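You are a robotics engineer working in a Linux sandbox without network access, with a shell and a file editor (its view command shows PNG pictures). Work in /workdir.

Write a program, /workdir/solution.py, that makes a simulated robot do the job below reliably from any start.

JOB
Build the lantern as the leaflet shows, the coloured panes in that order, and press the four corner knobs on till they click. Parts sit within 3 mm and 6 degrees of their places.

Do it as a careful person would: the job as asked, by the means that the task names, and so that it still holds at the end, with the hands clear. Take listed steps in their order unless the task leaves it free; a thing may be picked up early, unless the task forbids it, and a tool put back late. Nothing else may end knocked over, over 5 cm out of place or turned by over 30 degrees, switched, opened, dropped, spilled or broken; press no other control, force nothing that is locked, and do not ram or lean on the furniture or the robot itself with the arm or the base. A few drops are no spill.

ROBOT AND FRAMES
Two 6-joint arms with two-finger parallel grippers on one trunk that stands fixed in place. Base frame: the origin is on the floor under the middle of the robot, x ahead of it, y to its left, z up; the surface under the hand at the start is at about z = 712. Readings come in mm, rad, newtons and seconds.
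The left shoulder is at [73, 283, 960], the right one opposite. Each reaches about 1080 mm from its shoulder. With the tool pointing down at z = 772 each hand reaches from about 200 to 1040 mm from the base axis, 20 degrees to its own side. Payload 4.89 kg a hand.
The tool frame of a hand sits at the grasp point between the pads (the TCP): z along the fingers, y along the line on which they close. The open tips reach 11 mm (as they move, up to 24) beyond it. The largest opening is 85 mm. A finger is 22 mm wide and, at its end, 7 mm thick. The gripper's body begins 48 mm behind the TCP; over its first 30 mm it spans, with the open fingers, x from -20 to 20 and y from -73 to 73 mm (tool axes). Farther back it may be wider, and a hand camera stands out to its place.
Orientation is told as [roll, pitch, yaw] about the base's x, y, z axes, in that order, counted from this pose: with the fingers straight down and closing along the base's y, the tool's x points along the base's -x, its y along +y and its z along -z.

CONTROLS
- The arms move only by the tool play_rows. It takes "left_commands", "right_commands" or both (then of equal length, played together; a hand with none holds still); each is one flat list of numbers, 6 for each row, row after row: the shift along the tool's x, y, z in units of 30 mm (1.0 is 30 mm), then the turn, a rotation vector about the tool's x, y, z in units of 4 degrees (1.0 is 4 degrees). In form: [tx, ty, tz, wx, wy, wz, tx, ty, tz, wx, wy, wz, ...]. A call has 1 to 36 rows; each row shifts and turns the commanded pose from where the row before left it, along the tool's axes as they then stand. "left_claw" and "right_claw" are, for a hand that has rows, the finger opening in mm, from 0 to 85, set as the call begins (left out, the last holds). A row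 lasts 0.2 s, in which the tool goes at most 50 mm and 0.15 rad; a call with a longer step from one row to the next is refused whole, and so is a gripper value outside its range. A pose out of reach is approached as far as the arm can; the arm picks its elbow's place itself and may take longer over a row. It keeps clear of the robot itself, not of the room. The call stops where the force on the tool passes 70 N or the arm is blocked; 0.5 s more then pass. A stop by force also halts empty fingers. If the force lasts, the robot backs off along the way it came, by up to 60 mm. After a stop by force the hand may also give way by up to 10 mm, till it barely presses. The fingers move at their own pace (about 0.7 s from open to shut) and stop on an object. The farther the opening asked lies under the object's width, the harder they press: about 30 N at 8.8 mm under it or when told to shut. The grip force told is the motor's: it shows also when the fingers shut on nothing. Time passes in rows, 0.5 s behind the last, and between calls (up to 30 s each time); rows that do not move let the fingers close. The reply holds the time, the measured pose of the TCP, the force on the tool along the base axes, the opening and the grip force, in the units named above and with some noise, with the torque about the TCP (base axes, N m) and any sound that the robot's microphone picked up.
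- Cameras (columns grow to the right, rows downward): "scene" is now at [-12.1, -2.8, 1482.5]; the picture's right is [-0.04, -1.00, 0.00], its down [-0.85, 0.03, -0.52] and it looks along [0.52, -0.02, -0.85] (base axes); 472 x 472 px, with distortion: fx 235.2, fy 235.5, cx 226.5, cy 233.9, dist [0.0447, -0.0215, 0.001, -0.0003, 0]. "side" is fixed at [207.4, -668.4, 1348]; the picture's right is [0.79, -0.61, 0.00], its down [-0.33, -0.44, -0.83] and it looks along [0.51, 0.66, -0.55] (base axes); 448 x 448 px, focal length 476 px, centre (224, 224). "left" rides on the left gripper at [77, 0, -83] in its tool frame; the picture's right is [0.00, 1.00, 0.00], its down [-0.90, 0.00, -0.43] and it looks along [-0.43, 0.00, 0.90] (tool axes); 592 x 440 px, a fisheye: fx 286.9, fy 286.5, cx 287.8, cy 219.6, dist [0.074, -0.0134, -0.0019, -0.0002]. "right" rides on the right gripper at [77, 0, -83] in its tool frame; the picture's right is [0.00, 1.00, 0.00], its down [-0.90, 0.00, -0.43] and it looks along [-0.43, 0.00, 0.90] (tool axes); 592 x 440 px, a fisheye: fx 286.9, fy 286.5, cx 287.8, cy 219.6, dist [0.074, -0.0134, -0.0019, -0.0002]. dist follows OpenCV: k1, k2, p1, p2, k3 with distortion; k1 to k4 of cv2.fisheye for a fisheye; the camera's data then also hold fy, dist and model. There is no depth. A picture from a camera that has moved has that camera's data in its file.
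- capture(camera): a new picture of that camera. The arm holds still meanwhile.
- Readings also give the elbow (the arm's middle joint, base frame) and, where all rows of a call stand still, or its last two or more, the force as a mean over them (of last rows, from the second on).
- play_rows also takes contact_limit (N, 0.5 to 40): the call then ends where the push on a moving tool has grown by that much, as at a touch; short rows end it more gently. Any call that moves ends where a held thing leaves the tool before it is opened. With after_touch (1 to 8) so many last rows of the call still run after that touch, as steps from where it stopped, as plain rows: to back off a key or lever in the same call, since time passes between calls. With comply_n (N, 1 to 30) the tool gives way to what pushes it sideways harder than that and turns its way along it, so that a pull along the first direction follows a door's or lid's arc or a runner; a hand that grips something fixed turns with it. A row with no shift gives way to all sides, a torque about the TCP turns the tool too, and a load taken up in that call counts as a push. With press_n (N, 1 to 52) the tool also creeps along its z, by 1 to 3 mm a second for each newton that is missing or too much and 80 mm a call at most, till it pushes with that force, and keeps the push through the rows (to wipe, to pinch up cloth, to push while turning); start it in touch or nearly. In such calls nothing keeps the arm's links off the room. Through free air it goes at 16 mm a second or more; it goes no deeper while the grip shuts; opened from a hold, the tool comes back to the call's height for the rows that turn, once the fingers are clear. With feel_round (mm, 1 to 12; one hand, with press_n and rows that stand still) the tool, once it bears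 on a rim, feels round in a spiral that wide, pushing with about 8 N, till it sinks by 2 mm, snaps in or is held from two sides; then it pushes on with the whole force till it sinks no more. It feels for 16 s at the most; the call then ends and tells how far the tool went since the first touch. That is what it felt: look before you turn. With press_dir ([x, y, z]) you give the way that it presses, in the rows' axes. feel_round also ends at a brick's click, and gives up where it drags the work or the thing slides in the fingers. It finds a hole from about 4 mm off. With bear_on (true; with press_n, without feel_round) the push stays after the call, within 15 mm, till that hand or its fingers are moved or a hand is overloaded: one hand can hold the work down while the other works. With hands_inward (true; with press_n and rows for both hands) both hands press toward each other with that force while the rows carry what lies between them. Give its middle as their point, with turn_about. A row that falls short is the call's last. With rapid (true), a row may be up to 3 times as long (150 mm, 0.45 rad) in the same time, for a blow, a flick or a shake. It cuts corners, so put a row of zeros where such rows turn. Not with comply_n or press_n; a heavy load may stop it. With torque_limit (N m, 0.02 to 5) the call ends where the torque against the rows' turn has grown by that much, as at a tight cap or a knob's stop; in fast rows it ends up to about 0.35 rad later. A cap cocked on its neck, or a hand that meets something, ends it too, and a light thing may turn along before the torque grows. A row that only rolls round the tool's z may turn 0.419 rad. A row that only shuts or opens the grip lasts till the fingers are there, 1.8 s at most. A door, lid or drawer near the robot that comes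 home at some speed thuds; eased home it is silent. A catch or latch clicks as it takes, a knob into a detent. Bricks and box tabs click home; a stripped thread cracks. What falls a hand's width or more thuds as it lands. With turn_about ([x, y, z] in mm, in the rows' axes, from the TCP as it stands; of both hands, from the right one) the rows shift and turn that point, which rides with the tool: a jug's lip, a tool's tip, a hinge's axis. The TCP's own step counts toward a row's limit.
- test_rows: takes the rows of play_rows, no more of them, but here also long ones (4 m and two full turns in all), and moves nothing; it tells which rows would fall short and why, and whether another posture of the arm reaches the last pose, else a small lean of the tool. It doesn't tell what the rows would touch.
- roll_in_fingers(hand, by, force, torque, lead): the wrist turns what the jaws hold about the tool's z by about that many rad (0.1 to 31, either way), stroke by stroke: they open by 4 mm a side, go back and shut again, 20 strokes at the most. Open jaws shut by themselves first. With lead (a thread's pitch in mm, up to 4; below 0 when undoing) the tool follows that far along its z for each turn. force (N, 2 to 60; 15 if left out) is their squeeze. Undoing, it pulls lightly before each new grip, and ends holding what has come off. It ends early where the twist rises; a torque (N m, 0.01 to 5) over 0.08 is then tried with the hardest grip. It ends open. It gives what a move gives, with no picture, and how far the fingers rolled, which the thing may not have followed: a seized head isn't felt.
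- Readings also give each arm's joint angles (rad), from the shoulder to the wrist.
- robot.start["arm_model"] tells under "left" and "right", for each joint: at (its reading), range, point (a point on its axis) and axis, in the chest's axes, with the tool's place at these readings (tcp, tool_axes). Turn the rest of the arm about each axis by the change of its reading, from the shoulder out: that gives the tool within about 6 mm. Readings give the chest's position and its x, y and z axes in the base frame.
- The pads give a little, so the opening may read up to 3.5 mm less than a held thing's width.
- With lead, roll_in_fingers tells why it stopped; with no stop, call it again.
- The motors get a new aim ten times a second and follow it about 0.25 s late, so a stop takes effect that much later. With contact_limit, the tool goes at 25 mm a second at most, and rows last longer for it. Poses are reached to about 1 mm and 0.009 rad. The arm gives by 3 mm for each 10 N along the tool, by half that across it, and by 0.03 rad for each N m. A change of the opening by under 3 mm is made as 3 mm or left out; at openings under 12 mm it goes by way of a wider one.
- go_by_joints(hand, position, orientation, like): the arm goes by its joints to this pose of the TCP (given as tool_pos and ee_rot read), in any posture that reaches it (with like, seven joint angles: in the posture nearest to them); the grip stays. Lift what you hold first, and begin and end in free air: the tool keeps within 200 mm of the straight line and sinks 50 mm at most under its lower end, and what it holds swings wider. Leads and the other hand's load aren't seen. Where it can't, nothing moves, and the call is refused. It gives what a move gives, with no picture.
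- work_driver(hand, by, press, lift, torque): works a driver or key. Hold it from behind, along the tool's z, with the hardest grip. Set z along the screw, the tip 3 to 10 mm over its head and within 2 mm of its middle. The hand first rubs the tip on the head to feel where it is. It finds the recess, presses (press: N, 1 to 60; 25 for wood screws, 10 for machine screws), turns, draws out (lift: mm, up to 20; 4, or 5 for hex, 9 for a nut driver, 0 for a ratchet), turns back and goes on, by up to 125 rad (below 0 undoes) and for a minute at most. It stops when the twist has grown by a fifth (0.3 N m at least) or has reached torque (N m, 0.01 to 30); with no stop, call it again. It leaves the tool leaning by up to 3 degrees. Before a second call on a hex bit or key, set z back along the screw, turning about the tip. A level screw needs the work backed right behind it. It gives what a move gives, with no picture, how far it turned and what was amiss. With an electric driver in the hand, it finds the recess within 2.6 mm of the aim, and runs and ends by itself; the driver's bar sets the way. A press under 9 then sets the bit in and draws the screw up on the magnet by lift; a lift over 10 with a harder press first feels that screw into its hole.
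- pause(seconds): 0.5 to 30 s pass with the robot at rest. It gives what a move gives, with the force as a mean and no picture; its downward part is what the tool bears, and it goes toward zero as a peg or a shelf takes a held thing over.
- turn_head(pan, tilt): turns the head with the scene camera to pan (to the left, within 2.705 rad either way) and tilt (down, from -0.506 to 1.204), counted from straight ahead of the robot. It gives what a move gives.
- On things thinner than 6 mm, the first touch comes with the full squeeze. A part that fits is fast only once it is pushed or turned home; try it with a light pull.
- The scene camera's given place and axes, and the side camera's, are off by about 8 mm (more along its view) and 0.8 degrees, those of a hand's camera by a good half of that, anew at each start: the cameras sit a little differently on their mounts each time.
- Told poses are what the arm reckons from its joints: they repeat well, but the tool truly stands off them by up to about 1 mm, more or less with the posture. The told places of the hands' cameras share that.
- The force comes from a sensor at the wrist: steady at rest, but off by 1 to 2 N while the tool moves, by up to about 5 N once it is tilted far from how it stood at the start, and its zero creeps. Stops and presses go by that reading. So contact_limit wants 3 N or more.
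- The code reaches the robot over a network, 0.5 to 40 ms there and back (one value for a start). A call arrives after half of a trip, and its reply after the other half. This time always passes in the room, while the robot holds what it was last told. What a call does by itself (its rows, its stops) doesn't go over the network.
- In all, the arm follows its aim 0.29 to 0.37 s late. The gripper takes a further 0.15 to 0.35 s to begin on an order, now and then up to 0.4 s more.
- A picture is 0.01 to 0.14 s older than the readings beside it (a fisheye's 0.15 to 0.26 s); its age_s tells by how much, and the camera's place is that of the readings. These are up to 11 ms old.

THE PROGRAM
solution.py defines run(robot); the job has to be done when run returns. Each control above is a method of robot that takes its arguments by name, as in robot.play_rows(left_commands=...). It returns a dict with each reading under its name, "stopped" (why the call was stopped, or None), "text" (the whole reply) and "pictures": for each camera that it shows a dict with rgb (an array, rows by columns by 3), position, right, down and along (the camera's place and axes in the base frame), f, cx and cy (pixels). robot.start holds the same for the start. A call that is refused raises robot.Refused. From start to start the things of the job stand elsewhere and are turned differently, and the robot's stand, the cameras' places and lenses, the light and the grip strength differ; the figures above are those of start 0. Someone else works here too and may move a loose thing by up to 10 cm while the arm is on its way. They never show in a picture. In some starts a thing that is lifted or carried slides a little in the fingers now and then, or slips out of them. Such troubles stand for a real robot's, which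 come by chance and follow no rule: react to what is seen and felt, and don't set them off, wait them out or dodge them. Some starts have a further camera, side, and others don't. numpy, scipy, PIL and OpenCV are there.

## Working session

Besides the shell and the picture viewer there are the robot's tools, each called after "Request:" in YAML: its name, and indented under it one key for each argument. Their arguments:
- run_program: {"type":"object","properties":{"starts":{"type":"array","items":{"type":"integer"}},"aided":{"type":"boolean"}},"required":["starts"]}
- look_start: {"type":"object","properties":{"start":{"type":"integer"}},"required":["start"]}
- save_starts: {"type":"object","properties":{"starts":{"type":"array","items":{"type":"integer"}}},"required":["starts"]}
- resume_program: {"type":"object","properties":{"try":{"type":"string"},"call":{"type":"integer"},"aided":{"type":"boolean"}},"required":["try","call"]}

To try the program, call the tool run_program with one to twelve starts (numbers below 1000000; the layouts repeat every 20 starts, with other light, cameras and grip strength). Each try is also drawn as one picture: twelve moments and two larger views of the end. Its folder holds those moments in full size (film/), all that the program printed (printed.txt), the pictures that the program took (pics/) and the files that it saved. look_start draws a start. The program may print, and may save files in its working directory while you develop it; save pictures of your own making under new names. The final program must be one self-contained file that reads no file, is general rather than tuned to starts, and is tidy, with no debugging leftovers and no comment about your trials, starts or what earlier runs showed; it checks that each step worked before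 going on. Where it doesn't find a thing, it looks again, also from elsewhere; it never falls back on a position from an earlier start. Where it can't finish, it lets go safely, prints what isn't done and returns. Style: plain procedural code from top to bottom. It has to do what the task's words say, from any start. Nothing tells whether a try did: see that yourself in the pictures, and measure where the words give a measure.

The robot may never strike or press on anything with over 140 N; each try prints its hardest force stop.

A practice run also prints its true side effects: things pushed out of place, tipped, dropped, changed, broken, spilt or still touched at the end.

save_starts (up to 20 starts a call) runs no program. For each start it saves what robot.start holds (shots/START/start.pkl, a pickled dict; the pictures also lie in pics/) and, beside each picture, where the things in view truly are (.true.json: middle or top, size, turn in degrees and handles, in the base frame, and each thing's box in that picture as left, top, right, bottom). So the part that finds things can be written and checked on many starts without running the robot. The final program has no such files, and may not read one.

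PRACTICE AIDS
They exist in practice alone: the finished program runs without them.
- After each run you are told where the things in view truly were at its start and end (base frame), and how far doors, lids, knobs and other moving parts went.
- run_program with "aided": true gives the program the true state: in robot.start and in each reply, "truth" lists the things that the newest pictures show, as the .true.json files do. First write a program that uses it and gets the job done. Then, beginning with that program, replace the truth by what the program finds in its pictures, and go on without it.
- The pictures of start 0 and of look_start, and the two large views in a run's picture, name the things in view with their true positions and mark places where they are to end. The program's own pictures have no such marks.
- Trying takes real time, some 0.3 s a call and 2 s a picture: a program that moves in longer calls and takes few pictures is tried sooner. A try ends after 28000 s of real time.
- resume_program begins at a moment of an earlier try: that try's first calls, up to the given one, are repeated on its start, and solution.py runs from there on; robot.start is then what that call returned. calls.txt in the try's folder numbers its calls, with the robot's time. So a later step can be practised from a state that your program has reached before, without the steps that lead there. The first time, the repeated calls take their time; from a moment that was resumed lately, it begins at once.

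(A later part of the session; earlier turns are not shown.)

View /workdir/view/a.png

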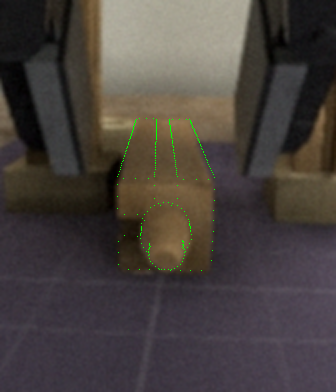

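```bash
cd /workdir && wc -l src/*.py && cat src/10_head.py src/20_shapes.py src/30_camera.py
```

```text
  102 src/10_head.py
  206 src/20_shapes.py
  228 src/30_camera.py
   81 src/40_motion.py
  310 src/50_find.py
  168 src/55_plan.py
  145 src/60_survey.py
  385 src/70_handle.py
  104 src/80_steps.py
 1729 total
"""Builds the lantern kit in the leaflet's order: posts, tea light, panes, top frame, knobs, roof.

Parts are found by colour in the hand cameras' pictures and measured by fitting their edges.
Each one is taken, measured again in the fingers together with its seat, eased in by touch and
checked. Lengths are in mm, angles in degrees, and poses are 4 x 4 matrices in the base frame.
"""
import itertools
from collections import namedtuple
from functools import lru_cache
from types import SimpleNamespace

import cv2
import numpy as np
from scipy.optimize import least_squares, linear_sum_assignment
from scipy.spatial import ConvexHull, cKDTree
from scipy.spatial.transform import Rotation

HANDS = ("left", "right")
TABLE_Z = 712.0
BOARD_Z = TABLE_Z + 6.0
TOOL_DOWN = np.diag([-1.0, 1.0, -1.0, 1.0])
ROW_UNITS = np.array([30.0] * 3 + [np.radians(4)] * 3)
WRIST_TO_TOOL, WRIST_OFFSET, WRIST_LINK = 242.0, 134.0, 100.0
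WRIST_ROLL = 155.0              # usable turn of the last joint, either way
MAX_STRETCH = 795.0             # shoulder to wrist with the elbow still well bent
MOUNT_SPREAD = np.r_[4.0, 4.0, 7.0, np.radians([1.0, 1.0, 1.0])]

world = SimpleNamespace()


class Unfinished(Exception):
    """A step that cannot be completed."""


# ---------------------------------------------------------------- poses

def pose(position=(0, 0, 0), yaw=0.0, pitch=0.0, roll=0.0):
    matrix = np.eye(4)
    matrix[:3, :3] = Rotation.from_euler("xyz", [roll, pitch, yaw], degrees=True).as_matrix()
    matrix[:3, 3] = position
    return matrix


def small_move(step):
    """The pose for a shift and a rotation vector in radians."""
    matrix = np.eye(4)
    matrix[:3, :3] = Rotation.from_rotvec(step[3:]).as_matrix()
    matrix[:3, 3] = step[:3]
    return matrix


def step_between(a, b):
    """Shift and rotation vector from pose a to pose b, in the axes of a."""
    change = inverse(a) @ b
    return np.r_[change[:3, 3], Rotation.from_matrix(change[:3, :3]).as_rotvec()]


def inverse(matrix):
    return np.linalg.inv(matrix)


def carry(matrix, points):
    return np.asarray(points, float) @ matrix[:3, :3].T + matrix[:3, 3]


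def carry_each(matrices, points):
    return points @ matrices[:, :3, :3].transpose(0, 2, 1) + matrices[:, None, :3, 3]


def shifted(matrix, x=0.0, y=0.0, z=0.0):
    return pose((x, y, z)) @ matrix


def at_height(matrix, z):
    return shifted(matrix, z=z - matrix[2, 3])


def unit(vectors):
    return vectors / (np.linalg.norm(vectors, axis=-1, keepdims=True) + 1e-12)


def wrap(angle, period=360.0):
    return (angle + period / 2) % period - period / 2


def yaw_of(matrix):
    return np.degrees(np.arctan2(-matrix[0, 1], matrix[1, 1]))


def tilt_of(matrix):
    return np.degrees(np.arccos(np.clip(matrix[2, 2], -1, 1)))


def apart(a, b):
    """Level distance between two poses."""
    return float(np.hypot(*(a[:2, 3] - b[:2, 3])))


def upright(matrix):
    return pose(matrix[:3, 3], yaw_of(matrix))


# ---------------------------------------------------------------- shapes of the parts
# A shape has sharp edges, turned surfaces (whose outline depends on the view) and convex solids.

def square(half, z, x=0.0, y=0.0):
    return [(x + a * half, y + b * half, z) for a, b in ((1, 1), (-1, 1), (-1, -1), (1, -1))]


def circle(radius, z, x=0.0, y=0.0, count=24):
    turn = np.arange(count) * 2 * np.pi / count
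    return [(x + radius * np.cos(t), y + radius * np.sin(t), z) for t in turn]


def loop(points):
    return list(zip(points, points[1:] + points[:1]))


def block(xs, ys, zs):
    return list(itertools.product(xs, ys, zs))


def block_edges(corners):
    return [(a, b) for a, b in itertools.combinations(corners, 2) if np.sum(np.not_equal(a, b)) == 1]


def turned_solid(profile, inset=0.0):
    return [p for radius, z in profile for p in circle(radius - inset, z, count=12)]


def solid(corners):
    corners = np.array(corners, float)
    return SimpleNamespace(corners=corners, planes=np.unique(ConvexHull(corners).equations.round(5), axis=0))


def turned_edges(profile, count=32):
    """The facet edges of a turned surface, each with the normals of the two facets that meet at it."""
    rings = np.array([circle(max(radius, 1e-3), z, count=count) for radius, z in [(0, profile[0][1]), *profile, (0, profile[-1][1])]])
    ahead = np.roll(rings, -1, axis=1)
    normals = unit(np.cross(ahead[1:] - rings[:-1], rings[1:] - ahead[:-1]))
    edges = []
    for i, j in itertools.product(range(1, len(rings) - 1), range(count)):
        edges.append((rings[i, j], ahead[i, j], normals[i - 1, j], normals[i, j]))
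        if i < len(rings) - 2:
            edges.append((rings[i, j], rings[i + 1, j], normals[i, j - 1], normals[i, j]))
    return edges


def shape(sharp, solids, turned=()):
    """Samples the edges. One shows where just one of its two facets faces the eye: a sharp one always."""
    anyway = np.array([0.3, 0.5, 0.8])
    edges = [(a, b, anyway, -anyway, 2.0) for a, b in np.array(sharp, float)]
    edges += [(*edge, 0.7) for profile in turned for edge in turned_edges(profile)]
    samples = []
    for a, b, one, other, spacing in edges:
        length = np.linalg.norm(b - a)
        trim = 1.0 if length > 8 else 0.0
        count = max(1, round((length - 2 * trim) / spacing))
        for along in trim + (np.arange(count) + 0.5) * (length - 2 * trim) / count:
            samples.append((a + (b - a) * along / length, (b - a) / length, one, other))
    samples = np.array(samples)
    return SimpleNamespace(points=samples[:, 0], tangents=samples[:, 1], facets=samples[:, 2:], solids=[solid(s) for s in solids])


BOARD = np.array([140.0, 380.0])    # half its size
CORNER = 47.5                   # mortises, pegs and holes lie this far from the lantern's axis in x and y
CORNERS = [(CORNER, CORNER), (-CORNER, CORNER), (-CORNER, -CORNER), (CORNER, -CORNER)]
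BASE_HEIGHT = 16.0
TENON = 11.0
POST_HEIGHT = 92.0
PEG = [(4.5, 92.0), (4.5, 98.5), (2.9, 101.7), (2.9, 107.2), (2.3, 108.0)]
PANE_HEIGHT = 90.0
FRAME_HEIGHT = 9.0
PLUG = 6.0
KNOB = [(8.6, 0.0), (8.6, 6.5), (9.5, 10.5), (7.7, 16.3), (1.8, 20.0)]
LIGHT = [(19.0, 0.0), (19.0, 18.0), (17.8, 19.0)]
FLAME = [(3.2, 19.0), (4.4, 25.0), (1.0, 36.0)]
HANDLE = [(8.0, 23.0), (8.0, 40.0), (10.0, 42.0), (10.0, 44.0), (8.5, 46.0)]


def board_shape():
    """Origin in the middle of the top face."""
    return shape(loop([(x * BOARD[0], y * BOARD[1], 0) for x, y, _ in square(1, 0)]), [])


def base_shape():
    """Origin in the middle of the top face."""
    body = block((-65, 65), (-65, 65), (-BASE_HEIGHT, 0))
    edges = loop(square(65, 0)) + loop(circle(20.5, 0))
    for x, y in CORNERS:
        edges += 2 * loop(square(5.3, 0, x, y))
    return shape(edges, [body])


def post_shape():
    """Origin on the axis at the shoulder above the tenon; the grooves face -x and -y."""
    section = [(9, 9), (-9, 9), (-9, 2.1), (-4, 2.1), (-4, -2.1), (-9, -2.1), (-9, -9),
               (-2.1, -9), (-2.1, -4), (2.1, -4), (2.1, -9), (9, -9)]
    edges = [((x, y, 0), (x, y, POST_HEIGHT)) for x, y in section if max(abs(x), abs(y)) == 9]
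    edges += 2 * (loop([(x, y, POST_HEIGHT) for x, y in section]) + loop([(x, y, 0) for x, y in section]))
    tenon = block((-5, 5), (-5, 5), (-TENON, 0))
    solids = [block((-9, 9), (-9, 9), (0, POST_HEIGHT)), tenon, turned_solid(PEG[:2], 0.2), turned_solid(PEG[2:], 0.2)]
    return shape(edges + block_edges(tenon) + loop(square(5, -TENON)), solids, [PEG])


def pane_shape():
    """Origin in the middle of the lower edge; x runs along that edge."""
    body = block((-42.5, 42.5), (-1.5, 1.5), (0, PANE_HEIGHT))
    edges = block_edges(body)
    ends = [(a, b) for a, b in edges if a[1] != b[1]]
    return shape(edges + 5 * ends, [body])


def frame_shape():
    """Origin in the middle of the lower face."""
    top = FRAME_HEIGHT
    edges = block_edges(block((-60, 60), (-60, 60), (0, top))) + loop(square(28, top)) + loop(square(28, 0))
    for x, y in CORNERS:
        edges += loop(circle(5, top, x, y))
    bars = [block((-60, 60), (28 * s, 60 * s), (0, top)) for s in (1, -1)]
    bars += [block((28 * s, 60 * s), (-60, 60), (0, top)) for s in (1, -1)]
    return shape(edges, bars)


def knob_shape():
    """Origin in the middle of the foot."""
    foot = 2 * loop(circle(8.4, -0.1)) + 3 * loop(circle(3.2, -0.1))
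    return shape(foot, [turned_solid(KNOB[:2], 0.2), turned_solid(KNOB[1:], 0.2)], [KNOB])


def light_shape():
    """Origin in the middle of the foot."""
    return shape([], [turned_solid(LIGHT, 0.2), turned_solid(FLAME, 0.2)], [LIGHT, FLAME, FLAME])


def roof_shape():
    """Origin in the middle under the eaves; the plug for the frame's window hangs below."""
    eaves, ridge = square(33, 2), square(9, 23)
    edges = loop(eaves) + list(zip(eaves, ridge)) + loop(ridge)
    solids = [square(33, 0) + eaves + ridge, block((-27.5, 27.5), (-27.5, 27.5), (-PLUG, 0)),
              turned_solid(HANDLE[:2], 0.2), turned_solid(HANDLE[1:], 0.2)]
    return shape(edges, solids, [HANDLE])


def holder_shape(blocks, more_edges=()):
    """The origin is that of the part that rests in the holder."""
    return shape([edge for corners in blocks for edge in block_edges(corners)] + list(more_edges), blocks)


def pads_shape():
    """The pale side faces of the wide open finger pads, in the tool frame."""
    faces = [block((11,), (44.3 * side, 49.55 * side), (-26.3, 8.3)) for side in (1, -1)]
    edges = [edge for face in faces for edge in block_edges(face)]
    return shape(edges + 4 * [(a, b) for a, b in edges if a[2] == b[2]], [])


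SHAPES = {"board": board_shape(), "base": base_shape(), "post": post_shape(), "pane": pane_shape(), "frame": frame_shape(),
          "knob": knob_shape(), "light": light_shape(), "roof": roof_shape(), "pads": pads_shape(),
          "stand": holder_shape([block((-14, 14), (-14, 14), (-12, 0))], 2 * loop(square(5.6, 0))),
          "rack": holder_shape([block((20 * x, 36 * x), (2 * y, 9 * y), (0, 20)) for x, y, _ in square(1, 0)]),
          "rails": holder_shape([block((-62, 62), (26 * y, 34 * y), (-8, -0.5)) for y in (1, -1)]),
          "stops": holder_shape([block((48 * x, 72 * x), (48 * y, 72 * y), (-16, -4)) for x, y, _ in square(1, 0)])}
HOLDERS = {"post": "stand", "pane": "rack", "frame": "rails", "base": "stops"}


def surface_points(corners, spacing=6.0):
    corners = np.array(corners, float)
    points = []
    for a, b, c in corners[ConvexHull(corners).simplices]:
        count = int(np.ceil(max(np.linalg.norm([a - b, b - c, c - a], axis=1)) / spacing))
        points += [a + ((b - a) * i + (c - a) * j) / count for i in range(count + 1) for j in range(count + 1 - i)]
    points = np.array(points)
    return points[np.unique(np.round(points / (0.7 * spacing)), axis=0, return_index=True)[1]].tolist() + corners.tolist()


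@lru_cache(maxsize=None)
def part_points(kind):
    return np.array([point for piece in SHAPES[kind].solids for point in surface_points(piece.corners)])


def middle_of(kind):
    return (part_points(kind).min(axis=0) + part_points(kind).max(axis=0)) / 2


def new_part(name, place, hand=None):
    """A part lies at its pose in the base frame, or in the tool frame while a hand holds it."""
    return SimpleNamespace(name=name, kind=name.split()[-1], pose=place, hand=hand, built=False, holder=None, grooves_read=False)


def has_fallen(part):
    return tilt_of(part.pose) > 30


def fingertip(width):
    """How far the tips reach beyond the grasp point at an opening."""
    return np.sqrt(57.15 ** 2 - (min(width, 85) / 2 - 5) ** 2) - 32.1


def gripper_solids(width):
    """Corner points of the pads, links and palm in the tool frame."""
    tip, inner = fingertip(width), width / 2
    pad = block((-11, 11), (inner, inner + 7), (tip,)) + block((-11, 11), (inner, inner + 13), (tip - 7, tip - 37))
    link = (block((-14, 14), (inner + 2.5, inner + 30), (tip - 44, tip - 54)) + block((-14, 14), (inner + 2.5, inner + 14), (tip - 36,))
            + block((-20, 20), (inner + 6, inner + 24), (tip - 48,)) + block((-20, 20), (6, 64 + width / 9), (-62, -82)))
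    fingers = [np.array(piece) * (1, side, 1) for piece in (pad, link) for side in (1, -1)]
    return fingers + [np.array(block((-20, 20), (-40, 40), (-54, -90)))]


# ---------------------------------------------------------------- hand cameras

def camera_pose(picture):
    u, _, v = np.linalg.svd(np.array([picture["right"], picture["down"], picture["along"]]).T)
    matrix = pose(picture["position"])
    matrix[:3, :3] = u @ v
    return matrix


def make_view(hand, picture):
    return SimpleNamespace(
        hand=hand, rgb=picture["rgb"], image=picture["rgb"].astype(np.float32), flow=None, hues=None, tints={},
        tool=camera_pose(picture) @ inverse(world.told_mount[hand]),
        focal=np.array([picture["f"], picture["fy"]]), centre=np.array([picture["cx"], picture["cy"]]),
        dist=picture["dist"], fingers=[solid(s) for s in gripper_solids(width_of(hand))])


def look(hand):
    return make_view(hand, world.robot.capture(camera=hand)["pictures"][hand])


def eye(view):
    return view.tool @ world.mount[view.hand]


def project(view, points):
    """Pixels of points given in the base frame."""
    local = carry(inverse(eye(view)), points)
    across = np.hypot(local[..., 0], local[..., 1]) + 1e-9
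    angle = np.minimum(np.arctan2(across, local[..., 2]), 1.4)
    radius = angle * np.polyval([*view.dist[::-1], 1.0], angle * angle)
    return view.centre + view.focal * local[..., :2] * (radius / across)[..., None]


def in_picture(view, pixels, border=6):
    size = np.array(view.rgb.shape[1::-1])
    inside = np.all((pixels > border) & (pixels < size - 1 - border), axis=-1)
    return inside & (np.linalg.norm(pixels - view.centre, axis=-1) < 1.1 * view.focal[0] - border)


def sample(image, pixels, method=cv2.INTER_LINEAR):
    """Values of an image at a two-dimensional array of pixels."""
    return cv2.remap(image, pixels.astype(np.float32), None, method, borderMode=cv2.BORDER_REPLICATE)


def hidden(points, origin, solids, place, margin):
    """Which points the solids, grown by a margin, hide from an origin."""
    back = inverse(place)
    origin = carry(back, origin)
    rays = carry(back, points) - origin
    covered = np.zeros(len(points), bool)
    for piece in solids:
        outside = piece.planes[:, :3] @ origin + piece.planes[:, 3] - margin
        rate = rays @ piece.planes[:, :3].T
        rate[np.abs(rate) < 1e-9] = 1e-9
        reach = -outside / rate
        enter = np.where(rate < 0, reach, 0).max(axis=1)
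        leave = np.where(rate > 0, reach, 1).min(axis=1)
        covered |= enter < np.minimum(leave, 1)
    return covered


def place_in(view, part):
    return view.tool @ part.pose if part.hand else part.pose


def in_sight(view, points, part=None, others=()):
    """Which points are in the picture and not behind the fingers, the part itself or other parts."""
    origin = eye(view)[:3, 3]
    seen = in_picture(view, project(view, points))
    if part is None or part.kind != "pads":
        seen &= ~hidden(points, origin, view.fingers, view.tool, 0.8)
    if part is not None:
        seen &= ~hidden(points, origin, SHAPES[part.kind].solids, place_in(view, part), -0.05)
    for other in others:
        if other is not part and other.hand in (None, view.hand):
            margin = -0.3 if part is not None and part.built and other.built else 1.0
            seen[seen] = ~hidden(points[seen], origin, SHAPES[other.kind].solids, place_in(view, other), margin)
    return seen


# ---------------------------------------------------------------- fitting shapes to edges

def outline(view, part, others):
    """Visible edge points of a part in its own frame, with their normals in the picture."""
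    model, place = SHAPES[part.kind], place_in(view, part)
    origin = carry(inverse(place), eye(view)[:3, 3])
    shows = np.einsum("nfk,nk->nf", model.facets, origin - model.points).prod(axis=1) < 0
    points, tangents = model.points[shows], model.tangents[shows]
    seen = in_sight(view, carry(place, points), part, others)
    points, tangents = points[seen], tangents[seen]
    along = unit(project(view, carry(place, points + 0.1 * tangents)) - project(view, carry(place, points)))
    return points, along[:, ::-1] * (1, -1)


def nearest_edges(view, pixels, normals, span):
    """Offset along the normal to the best edge within a span of pixels, and that edge's contrast."""
    steps = np.arange(-span - 1.5, span + 1.6, 0.5)
    line = pixels[:, None] + steps[None, :, None] * normals[:, None]
    aside = normals[:, None, ::-1] * (1, -1)
    profile = sum(sample(view.image, line + k * aside, cv2.INTER_CUBIC) for k in (-1, 0, 1)) / 3
    slope = np.linalg.norm(profile[:, 4:] + profile[:, 3:-1] - profile[:, 1:-3] - profile[:, :-4], axis=2) / 3
    before, here, after = slope[:, :-2], slope[:, 1:-1], slope[:, 2:]
    offsets = steps[3:-3] + 0.25 * (before - after) / np.minimum(before - 2 * here + after, -1e-6)
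    merit = np.sqrt(here) * ((here >= before) & (here > after)) * np.exp(-(steps[3:-3] / span) ** 2)
    best = np.arange(len(pixels)), merit.argmax(axis=1)
    found = merit[best] > 0
    return np.where(found, offsets[best], 0), np.where(found, here[best], 0)


def crowded(pixels, normals):
    """Which edge points have a parallel edge so close that the two blur into one."""
    pairs = cKDTree(pixels).query_pairs(3.0, output_type="ndarray")
    a, b = pairs.T
    gap = np.abs(np.sum((pixels[a] - pixels[b]) * normals[a], axis=1))
    close = (np.abs(np.sum(normals[a] * normals[b], axis=1)) > 0.95) & (gap > 0.9) & (gap < 2.6)
    return np.isin(np.arange(len(pixels)), pairs[close])


def edge_equations(view, part, others, span):
    """The part's edge points, how their offsets in the picture change as they move, the offsets and weights."""
    points, normals = outline(view, part, others)
    spots = carry(place_in(view, part), points)
    if len(spots) == 0:
        return spots, spots, np.zeros(0), np.zeros(0)
    pixels = project(view, spots)
    offsets, contrast = nearest_edges(view, pixels, normals, span)
    pulls = np.stack([np.sum((project(view, spots + 0.01 * axis) - pixels) * normals, axis=1) / 0.01 for axis in np.eye(3)], 1)
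    weights = contrast ** 2 / (contrast ** 2 + 36) / (1 + (offsets / (0.25 * span)) ** 2) ** 2
    return spots, pulls, offsets, weights * np.where(crowded(pixels, normals), 0.15, 1.0)


def levers(frame, spots, pulls):
    local = pulls @ frame[:3, :3]
    return np.c_[local, np.cross(carry(inverse(frame), spots), local)]


def loose(parts, spread, expected=None, pivot=np.eye(4)):
    """A rigid group for fit(): its first part is expected at a pose, give or take a spread.

    The spread is in mm and degrees along the axes of the pivot, a frame that rides on that part.
    """
    expected = parts[0].pose if expected is None else expected
    return SimpleNamespace(parts=parts, expected=expected @ pivot, pivot=pivot, spread=np.r_[spread[:3], np.radians(spread[3:])])


def move_together(parts, new_pose):
    change = new_pose @ inverse(parts[0].pose)
    for part in parts:
        part.pose = change @ part.pose


def fit(views, groups, others=(), spans=(5, 4, 3, 2, 2, 2), mount_too=False):
    """Moves groups of parts, and the camera on its mount if asked, until their edges lie on the pictures'."""
    hand = views[0].hand
    spreads = [group.spread for group in groups] + [MOUNT_SPREAD] * mount_too
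    stiffness = np.concatenate(spreads) ** -2.0
    for span in spans:
        strain = [step_between(group.parts[0].pose @ group.pivot, group.expected) for group in groups]
        strain += [step_between(world.mount[hand], world.told_mount[hand])] * mount_too
        matrix, vector = np.diag(stiffness), stiffness * np.concatenate(strain)
        for view, (i, group) in itertools.product(views, enumerate(groups)):
            for part in group.parts:
                spots, pulls, offsets, weights = edge_equations(view, part, others, span)
                rows = np.zeros((len(spots), len(stiffness)))
                rows[:, 6 * i:6 * i + 6] = levers(place_in(view, group.parts[0]) @ group.pivot, spots, pulls)
                if mount_too:
                    rows[:, -6:] = -levers(eye(view), spots, pulls)
                matrix += rows.T @ (rows * weights[:, None])
                vector += rows.T @ (offsets * weights)
        steps = np.linalg.solve(matrix, vector).reshape(-1, 6)
        for group, step in zip(groups, steps):
            move_together(group.parts, group.parts[0].pose @ group.pivot @ small_move(step) @ inverse(group.pivot))
        if mount_too:
            world.mount[hand] = world.mount[hand] @ small_move(steps[-1])


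def edge_flow(view):
    """Per pixel the doubled angle of the colour gradient, as a vector that saturates with contrast."""
    if view.flow is None:
        smooth = cv2.GaussianBlur(view.image, (0, 0), 0.8)
        gx, gy = (cv2.Sobel(smooth, cv2.CV_32F, *order) / 8 for order in ((1, 0), (0, 1)))
        xx, xy, yy = (gx * gx).sum(2), (gx * gy).sum(2), (gy * gy).sum(2)
        view.flow = np.dstack([xx - yy, 2 * xy]) / (xx + yy + 36)[..., None]
    return view.flow


def edge_scores(views, part, moves, others=()):
    """How well the part's edges meet the pictures' (up to 1) after each of some moves in its own frame."""
    total, count = np.zeros(len(moves)), 0
    for view in views:
        points, normals = outline(view, part, others)
        points, normals = points[::len(points) // 250 + 1], normals[::len(points) // 250 + 1]
        if len(points):
            spots = carry_each(place_in(view, part) @ np.array(moves), points)
            doubled = np.c_[normals[:, 0] ** 2 - normals[:, 1] ** 2, 2 * normals[:, 0] * normals[:, 1]]
            total += np.sum(sample(edge_flow(view), project(view, spots)) * doubled, axis=(1, 2))
            count += len(points)
    return total / max(count, 20)


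def match(views, part, others=()):
    return edge_scores(views, part, [np.eye(4)], others)[0]


def spread_of(reach, step):
    return step * np.arange(-round(reach / step), round(reach / step) + 1)


def shifts(xs=(0,), ys=(0,), zs=(0,)):
    moves = np.tile(np.eye(4), (len(xs) * len(ys) * len(zs), 1, 1))
    moves[:, :3, 3] = block(xs, ys, zs)
    return moves


def best_pose(views, part, starts, moves, others=(), by_colour=0.0):
    """Puts the part at the start pose and move that suit the pictures best; returns the score."""
    results = []
    for start in starts:
        part.pose = start
        scores = edge_scores(views, part, moves, others)
        if by_colour:
            scores += by_colour * tint_shares(views, part, moves, others)
        results.append((scores.max(), start @ moves[scores.argmax()]))
    score, part.pose = max(results, key=lambda result: result[0])
    return score
```

```bash
cd /workdir && cat src/40_motion.py src/50_find.py
```

```text
# ---------------------------------------------------------------- moving the arms

def tool_of(hand):
    """The measured pose of a hand."""
    roll, pitch, yaw = np.degrees(world.reply[hand + "_ee_rot"])
    return pose(world.reply[hand + "_tool_pos"], yaw, pitch, roll) @ TOOL_DOWN


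def width_of(hand):
    return world.reply[hand + "_width"]


def force_on(hand):
    return np.array(world.reply.get(hand + "_mean force", world.reply[hand + "_ft_force"]), float)


def bearing(hand, point):
    """The direction from a hand's shoulder to a point."""
    x, y = np.asarray(point)[:2] - world.shoulder[hand][:2]
    return np.degrees(np.arctan2(y, x))


def wrist_joints(hand, tool):
    """Where the three joints of the wrist lie for a pose, from the hand to the forearm; None if they cannot turn so."""
    wrist = tool[:3, 3] - WRIST_TO_TOOL * tool[:3, 2]
    x, y, _ = wrist - world.shoulder[hand]
    side = 1 if hand == "left" else -1
    heading = np.arctan2(y, x) + side * np.arcsin(min(1, WRIST_OFFSET / np.hypot(x, y)))
    across = np.array([-np.sin(heading), np.cos(heading), 0])
    link = unit(np.cross(tool[:3, 2], across))
    if -tool[:3, 0] @ link < np.cos(np.radians(WRIST_ROLL)) or abs(across @ tool[:3, 2]) > 0.8:
        return None
    return np.cumsum([wrist, -WRIST_LINK * link, side * WRIST_OFFSET * across], axis=0)


def stretch(hand, tool):
    """The distance that upper arm and forearm must span for a pose."""
    joints = wrist_joints(hand, tool)
    return np.inf if joints is None else float(np.linalg.norm(joints[-1] - world.shoulder[hand]))


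def path(start, goal, step):
    """Poses along a straight line. The hand turns by way of straight ahead, never round the back."""
    swing = yaw_of(goal) - yaw_of(start)
    lean = step_between(start, pose(yaw=-swing) @ goal)[3:]
    way = goal[:3, 3] - start[:3, 3]
    count = max(1, int(np.ceil(max(np.linalg.norm(way) / step, (abs(np.radians(swing)) + np.linalg.norm(lean)) / 0.13))))
    poses = []
    for share in np.linspace(0, 1, count + 1):
        poses.append(pose(yaw=share * swing) @ start @ small_move(np.r_[0, 0, 0, share * lean]))
        poses[-1][:3, 3] = start[:3, 3] + share * way
    return poses


def move(hand, goal, step=40.0, claw=None, rest=0, **options):
    """Moves a hand in a straight line; tells whether it got there without being stopped."""
    poses = path(world.aim[hand], goal, step)
    rows = [step_between(a, b) / ROW_UNITS for a, b in zip(poses, poses[1:])] + [np.zeros(6)] * rest
    if claw is not None:
        options[hand + "_claw"] = float(claw)
    for chunk in np.array_split(np.array(rows), -(-len(rows) // 36)):
        world.reply = world.robot.play_rows(**{hand + "_commands": chunk.ravel().tolist()}, **options)
        world.sounds += world.reply.get("heard", "") + " "
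        if world.reply["stopped"]:
            break
    tool = tool_of(hand)
    miss = step_between(goal, tool)
    turned_short = np.linalg.norm(miss[3:]) > np.radians(1.5)
    arrived = not world.reply["stopped"] and np.linalg.norm(miss[:3]) < 4 and not turned_short
    if not arrived and not world.reply["stopped"]: note('MISS', hand, D(goal, tool), world.reply['text'][-150:])
    world.aim[hand] = (tool if turned_short else goal).copy()
    astray = np.abs(tool[:3, 3] - goal[:3, 3]) > 1.0
    world.aim[hand][:3, 3] = np.where(astray, tool[:3, 3], goal[:3, 3])
    return arrived


def set_claw(hand, opening, rest=3):
    move(hand, world.aim[hand], claw=opening, rest=rest)
    return width_of(hand)


# ---------------------------------------------------------------- finding the parts

# Ranges of log(red / green), log(blue / green) and log(green), all relative to the purple board.
TINTS = {
    "board": ((-0.09, 0.08), (-0.13, 0.12), (-0.8, 0.7)),
    "base": ((0.15, 0.32), (-0.66, -0.33), (-0.6, 0.35)),
    "frame": ((0.12, 0.32), (-0.64, -0.30), (-0.6, 0.35)),
    "post": ((0.05, 0.28), (-0.85, -0.56), (-0.9, 1.0)),
    "knob": ((-0.08, 0.32), (-1.6, -0.74), (-0.9, 1.5)),
    "light": ((-0.22, -0.03), (-0.40, -0.14), (0.45, 2.0)),
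    "roof": ((0.29, 0.70), (-1.3, -0.52), (-0.8, 1.5)),
    "red pane": ((0.62, 3.0), (-0.7, 0.3), (-1.8, 1.0)),
    "green pane": ((-3.0, -0.4), (-1.3, -0.45), (-0.8, 1.5)),
    "blue pane": ((-3.0, -0.2), (0.14, 2.0), (-1.2, 1.2)),
    "yellow pane": ((-0.05, 0.26), (-3.0, -1.05), (-0.2, 1.5)),
}

# foot: its origin's height above the board; heights and share: where and how surely its colour shows from above;
# size: its length; core: points inside it that have its colour.
Looks = namedtuple("Looks", "foot heights share size core")
LOOKS = {
    "base": Looks(16, (16,), 0.6, 130, block((-36, -26, 26, 36), (-36, -18, 0, 18, 36), (0,))),
    "frame": Looks(8, (17,), 0.5, 120, square(36, 9) + square(54, 9) + circle(40, 9, count=12)),
    "post": Looks(12, (22, 34, 50, 80), 0.8, 18, block((-5, 5), (-5, 5), (15, 30, 45, 60, 75, 88))),
    "pane": Looks(0, (25, 75), 0.6, 85, block((-34, 34), (0,), (30, 55, 80)) + block(range(-39, 40, 6), (0,), (90,))),
    "roof": Looks(6, (14, 20), 0.5, 66, circle(26, 7, count=12) + circle(18, 14, count=12)),
    "light": Looks(0, (10, 17), 0.5, 38, circle(13, 17, count=12) + circle(10, 12, count=6)),
    "knob": Looks(0, (6, 12), 0.4, 17, circle(5, 11, count=8) + circle(3, 14, count=4)),
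}

# How a part that was dropped may come to rest: tipped by these angles, and in how fine steps to try its heading.
TIPPED = {"post": ((90, 78, 102), 5), "pane": ((90, 76, 62, 48, 34), 6), "frame": ((0, 10, 20), 6),
          "knob": ((85, 107, 130, 151, 172), 24), "light": ((90, 135), 12), "roof": ((112, 95), 6)}
KIT = {"base": 1, "frame": 1, "blue pane": 1, "green pane": 1, "yellow pane": 1, "red pane": 1,
       "post": 4, "roof": 1, "light": 1, "knob": 4}
CELL = 2.0


def parts_named(name):
    return [part for part in world.parts if part.name == name]


def the(name):
    return parts_named(name)[0]


def is_missing(name):
    return len(parts_named(name)) < KIT[name]


def built_parts():
    return [part for part in world.parts if part.built]


def tint(view, name):
    """A mask of the pixels that have a part's colour."""
    if view.hues is None:
        logs = np.log(cv2.GaussianBlur(view.image, (0, 0), 0.9) + 4)
        red, green, blue = logs.transpose(2, 0, 1)
        purple = ((red + blue) / 2 - green > 0.1) & (np.abs(blue - red - 0.06) < 0.2) & (green > 3.5)
        if purple.sum() > 3000:
            world.board_colour[view.hand] = np.median(logs[purple], axis=0)
        red, green, blue = (logs - world.board_colour.get(view.hand, np.log([94, 82, 100]))).transpose(2, 0, 1)
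        view.hues = np.dstack([red - green, blue - green, green])
    if name not in view.tints:
        low, high = np.array(TINTS[name]).T
        view.tints[name] = np.all((view.hues > low) & (view.hues < high), axis=2).astype(np.float32)
    return view.tints[name]


def tint_shares(views, part, moves, others=()):
    """How much of what should be seen of a part has its colour, after each of some moves in its own frame."""
    total, count = np.zeros(len(moves)), 0
    for view in views:
        place, core = place_in(view, part), np.array(LOOKS[part.kind].core, float)
        core = core[in_sight(view, carry(place, core), None, [other for other in others if other is not part])]
        if len(core):
            total += sample(tint(view, part.name), project(view, carry_each(place @ np.array(moves), core))).sum(axis=1)
            count += len(core)
    return total / max(count, 6)


def tint_share(views, part, others=()):
    return tint_shares(views, part, [np.eye(4)], others)[0]


def evidence(views, part):
    """How surely the pictures show a part at its pose, from edges and colour; about 0.3 and up is there."""
    return match(views, part, world.parts) * min(1.0, tint_share(views, part, world.parts) / 0.45)


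def unobstructed(view):
    """A mask of the pixels that show neither the fingers nor a known part that might hide another."""
    mask = np.ones(view.rgb.shape[:2], np.float32)
    obstacles = [carry(view.tool, piece.corners) for piece in view.fingers]
    obstacles += [carry(part.pose, piece.corners) for part in world.parts if not part.hand and part.kind not in ("base", "rails")
                  for piece in SHAPES[part.kind].solids]
    for corners in obstacles:
        cv2.fillConvexPoly(mask, cv2.convexHull(project(view, corners).astype(np.int32)), 0)
    return mask


def patches(views, name, heights, area, share=0.6):
    """Rectangles round the places above which the pictures show a colour, the largest first.

    The area to search and each rectangle are a pose with the half sizes along its x and y.
    """
    place, half = area
    cells = np.stack(np.meshgrid(*(np.arange(-h, h, CELL) for h in half), [0.0], indexing="ij"), -1)[:, :, 0]
    grid = carry(at_height(place, BOARD_Z), cells)
    hits, seen = 0.0, 0.0
    for view in views:
        mask, free = tint(view, name), unobstructed(view)
        for height in heights:
            spots = grid + (0, 0, height)
            pixels = project(view, spots)
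            weight = sample(free, pixels) * in_picture(view, pixels) * unit(eye(view)[:3, 3] - spots)[..., 2] ** 3
            hits, seen = hits + weight * sample(mask, pixels), seen + weight
    blobs = (cv2.blur(hits / (seen + 0.01 * len(heights)), (3, 3)) > share).astype(np.uint8)
    blobs = cv2.morphologyEx(blobs, cv2.MORPH_CLOSE, np.ones((3, 3), np.uint8))
    contours = cv2.findContours(blobs, cv2.RETR_EXTERNAL, cv2.CHAIN_APPROX_SIMPLE)[0]
    found = []
    for contour in sorted(contours, key=cv2.contourArea, reverse=True):
        corners = cv2.boxPoints(cv2.minAreaRect(contour))[:, ::-1] * CELL - half
        short, long = sorted((corners[1] - corners[0], corners[2] - corners[1]), key=np.linalg.norm)
        middle = place @ pose((*corners.mean(axis=0), 0), np.degrees(np.arctan2(long[1], long[0])))
        found.append((at_height(middle, BOARD_Z), (np.linalg.norm([long, short], axis=1) + CELL) / 2))
    return found


def turn_to_grooves(views, post):
    """Turns a post's pose by quarter turns until its grooves lie where the pictures show dark stripes."""
    faces = [post.pose @ pose(yaw=quarter) for quarter in (0, 90, 180, 270)]
    striped = []
    for face in faces:
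        marks = []
        for view in views:
            spots = carry(face, block((-9.1,), (-5.5, 0, 5.5), range(8, 90, 6)))
            seen = in_sight(view, spots, post, world.parts).reshape(3, -1).all(axis=0)
            left, middle, right = np.log(sample(view.image, project(view, spots)[None]).sum(axis=2) + 12).reshape(3, -1)
            breadth = np.linalg.norm(np.subtract(*project(view, carry(face, [(-9, -9, 50), (-9, 9, 50)]))))
            if seen.sum() > 3 and breadth > 8:
                darker = np.median((np.minimum(left, right) - middle)[seen])
                marks.append(min(breadth / 12, 1) * np.clip(darker - 0.05, -0.08, 0.12))
        striped.append(sum(marks))
    post.pose = faces[int(np.argmax(striped + np.roll(striped, -1)))]
    note('grooves', np.round(striped, 2))


def inside_board(points):
    """How far points lie inside the board's outline."""
    return np.min(BOARD - np.abs(carry(inverse(world.board), points)[..., :2]), axis=-1)


def ground_under(part):
    """The height of the board or the table that a part stands on; None where it may lean on the board's edge."""
    inside = inside_board(part.pose[:3, 3])
    on, off = {"knob": (-3, -3), "light": (6, -24), "roof": (8, -45)}.get(part.kind, (-np.inf, -np.inf))
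    return BOARD_Z if inside > on else TABLE_Z if inside <= off else None


def gap_under(kind, place):
    """How far a part at a pose is above the board and the table."""
    points = carry(place, part_points(kind))
    return float(np.min(points[:, 2] - np.where(inside_board(points) > 0, BOARD_Z, TABLE_Z)))


def laid(kind, spot, heading, tipped, sideways=False):
    """The pose of a part that is tipped towards a heading and rests with its middle over a spot."""
    attitude = pose(yaw=heading, pitch=tipped) @ pose(yaw=90 if kind == "pane" else 0) @ pose(pitch=90 * sideways)
    place = pose(spot) @ attitude @ pose(-middle_of(kind))
    return shifted(place, z=-gap_under(kind, place))


def fallen_poses(kind, spot):
    angles, step = TIPPED[kind]
    return [laid(kind, spot, heading, angle, sideways) for sideways in {False, kind == "pane"}
            for angle in angles for heading in range(0, 360, step)]


def upright_poses(part):
    if part.kind == "pane":
        return [upright(part.pose) @ pose(roll=lean) for lean in (-2, -1, 0, 1, 2)]
    return [part.pose @ pose(yaw=turn) for turn in (range(0, 90, 6) if part.kind == "roof" else (0,))]


def coloured_poses(views, name, starts, reach):
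    """The hundred start poses that, shifted within some reach, lie best on the pixels of the part's colour."""
    kind = name.split()[-1]
    points = part_points(kind)[np.random.default_rng(0).choice(len(part_points(kind)), 50)]
    points += 0.1 * (middle_of(kind) - points)
    moves = shifts(spread_of(reach, reach / 6), spread_of(reach, reach / 6), (0, 8, 16))
    maps = [cv2.GaussianBlur(np.where(unobstructed(view) > 0, tint(view, name), np.float32(0.5)), (0, 0), 2) for view in views]
    ranked = []
    for start in starts:
        spots = carry_each(moves @ start, points)
        scores = sum(sample(image, project(view, spots)).mean(axis=1) for view, image in zip(views, maps))
        ranked.append((scores.max(), moves[scores.argmax()] @ start))
    return [place for _, place in sorted(ranked, key=lambda item: -item[0])[:100]]


def refine(views, part):
    """Fits a part that is about at its pose, and rests it on the ground where it should; returns the evidence."""
    if has_fallen(part):
        for spans, slack in (((5, 4, 3, 2), 2), ((3, 2, 2), 0.4)):
            points = carry(part.pose, part_points(part.kind))
            pivot = inverse(part.pose) @ pose(points[points[:, 2].argmin()] if slack < 1 else points.mean(axis=0))
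            gap = gap_under(part.kind, part.pose)
            grounded = slack < 1 and gap < 3
            fit(views, [loose([part], (5, 5, slack if grounded else 2, 8, 8, 8), shifted(part.pose, z=-gap * grounded), pivot)],
                world.parts, spans)
        return evidence(views, part)
    tilt = {"light": 12, "roof": 8, "frame": 4, "knob": 3, "pane": 2}.get(part.kind, 1)
    fit(views, [loose([part], (5, 5, 2, tilt, tilt, 5))], world.parts)
    ground = ground_under(part)
    if ground and part.kind not in ("base", "frame") and tilt_of(part.pose) < 8:
        level = at_height(upright(part.pose), ground + LOOKS[part.kind].foot)
        tilt = {"roof": 4, "pane": 2}.get(part.kind, 0.5)
        fit(views, [loose([part], (5, 5, 0.3, tilt, tilt, 5), level)], world.parts, spans=(3, 2, 2))
    return evidence(views, part)


def home_in(views, part, starts, reach, lifts=(0,)):
    """Finds a part that lies within some reach of one of some poses; returns the evidence."""
    step = max(1.5, reach / 9)
    moves = shifts(spread_of(reach, step), spread_of(reach, step), lifts)
    guesses, results = [], []
    for start in starts:
        guesses.append((best_pose(views, part, [start], inverse(start) @ moves @ start, world.parts, 0.3), part.pose))
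    for _, part.pose in sorted(guesses, key=lambda guess: -guess[0])[:3 + len(starts) // 20]:
        results.append((refine(views, part), part.pose))
    score, part.pose = max(results, key=lambda result: result[0])
    return score


def is_taken(part):
    """Whether a part's middle lies in, right beside or under a known one."""
    middle = carry(part.pose, np.mean(LOOKS[part.kind].core, axis=0))
    return any(hidden(middle[None], middle + (0, 0, 300), SHAPES[other.kind].solids, other.pose, 0 if has_fallen(part) else 3)[0]
               for other in world.parts if other.kind not in ("base", "rails") and not other.hand)


def free_holders(kind):
    return [holder for holder in parts_named(HOLDERS[kind]) if all(part.holder is not holder for part in world.parts)]


def holder_of(part):
    """The stand, rack, rails or stops that an upright part rests in; None if all of them are known to be elsewhere."""
    holders = parts_named(HOLDERS[part.kind])
    holder = next((holder for holder in holders if apart(holder.pose, part.pose) < 20), None)
    if holder is None and len(holders) < sum(count for name, count in KIT.items() if name.endswith(part.kind)):
        yaw = yaw_of(the("base").pose if part.kind == "frame" else part.pose)
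        holder = new_part(HOLDERS[part.kind], at_height(pose(part.pose[:3, 3], yaw), BOARD_Z + LOOKS[part.kind].foot))
        world.parts.append(holder)
    return holder


def adopt(found, least):
    """Adds the best supported of some parts to the known ones, as long as the kit has more of them."""
    for score, part in sorted(found, key=lambda item: -item[0]):
        if score > least and not is_taken(part) and is_missing(part.name):
            if part.kind in HOLDERS and not has_fallen(part):
                part.holder = holder_of(part)
                if part.holder is None and part.kind != "frame":
                    continue
            note('found', part.name, round(score, 2), P(part.pose))
            world.parts.append(part)


def find(views, name, area):
    """Finds the parts of a name that are still missing and stand upright in an area."""
    kind = name.split()[-1]
    foot, heights, share, size, core = LOOKS[kind]
    found = []
    for place, half in [patch for patch in patches(views, name, heights, area, share) if 0.3 < 2 * patch[1][0] / size < 3.2][:12]:
        yaw = yaw_of(place) if kind == "pane" else wrap(yaw_of(place if kind in ("base", "frame") else area[0]), 90)
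        part = new_part(name, pose(place[:3, 3] + (0, 0, foot), yaw))
        near = [view for view in views if in_sight(view, carry(part.pose, core)).mean() > 0.4]
        near = sorted(near, key=lambda view: np.linalg.norm(eye(view)[:3, 3] - part.pose[:3, 3]))[:3]
        if near:
            reach, lifts = min(8 + abs(half[0] - size / 2), 26), (0,) if kind in HOLDERS else (-6, -3, 0)
            found.append((home_in(near, part, upright_poses(part), reach, lifts), part))
    adopt(found, 0.27)


def stray_patches(views, name, area):
    """Patches of a part's colour that no known part explains and that are about as large as it."""
    kind = name.split()[-1]
    length = np.ptp(part_points(kind), axis=0).max()
    found = patches(views, name, (5, 14) if kind == "pane" else (10,), area, 0.5)
    found = [(place, half) for place, half in found if 0.3 < 2 * half[0] / length < 2 and 2 * half[1] > 6]
    return sorted(found, key=lambda patch: inside_board(patch[0][:3, 3]) < 0)[:3]


def find_close(views, name, area):
    """Finds a missing part in any attitude, from close pictures of a small area."""
    kind, found = name.split()[-1], []
    for holder in free_holders(kind) if kind in HOLDERS else ():
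        if apart(holder.pose, area[0]) < 100:
            part = new_part(name, holder.pose)
            found.append((home_in(views, part, upright_poses(part), 4.5), part))
    for place, half in stray_patches(views, name, area):
        part = new_part(name, pose(place[:3, 3]))
        starts = fallen_poses(kind, place[:3, 3])
        if kind in ("knob", "light", "roof"):
            starts += [laid(kind, place[:3, 3], heading, 0) for heading in range(0, 90, 6 if kind == "roof" else 90)]
        reach = 12 + abs(half[0] - np.ptp(part_points(kind), axis=0).max() / 2)
        found.append((home_in(views, part, coloured_poses(views, name, starts, reach), 4.5, (-4, 0, 4)), part))
        note('  stray', name, P(place)[:2], half, found[-1][0], P(part.pose), tilt_of(part.pose))
    adopt(found, 0.38)
```

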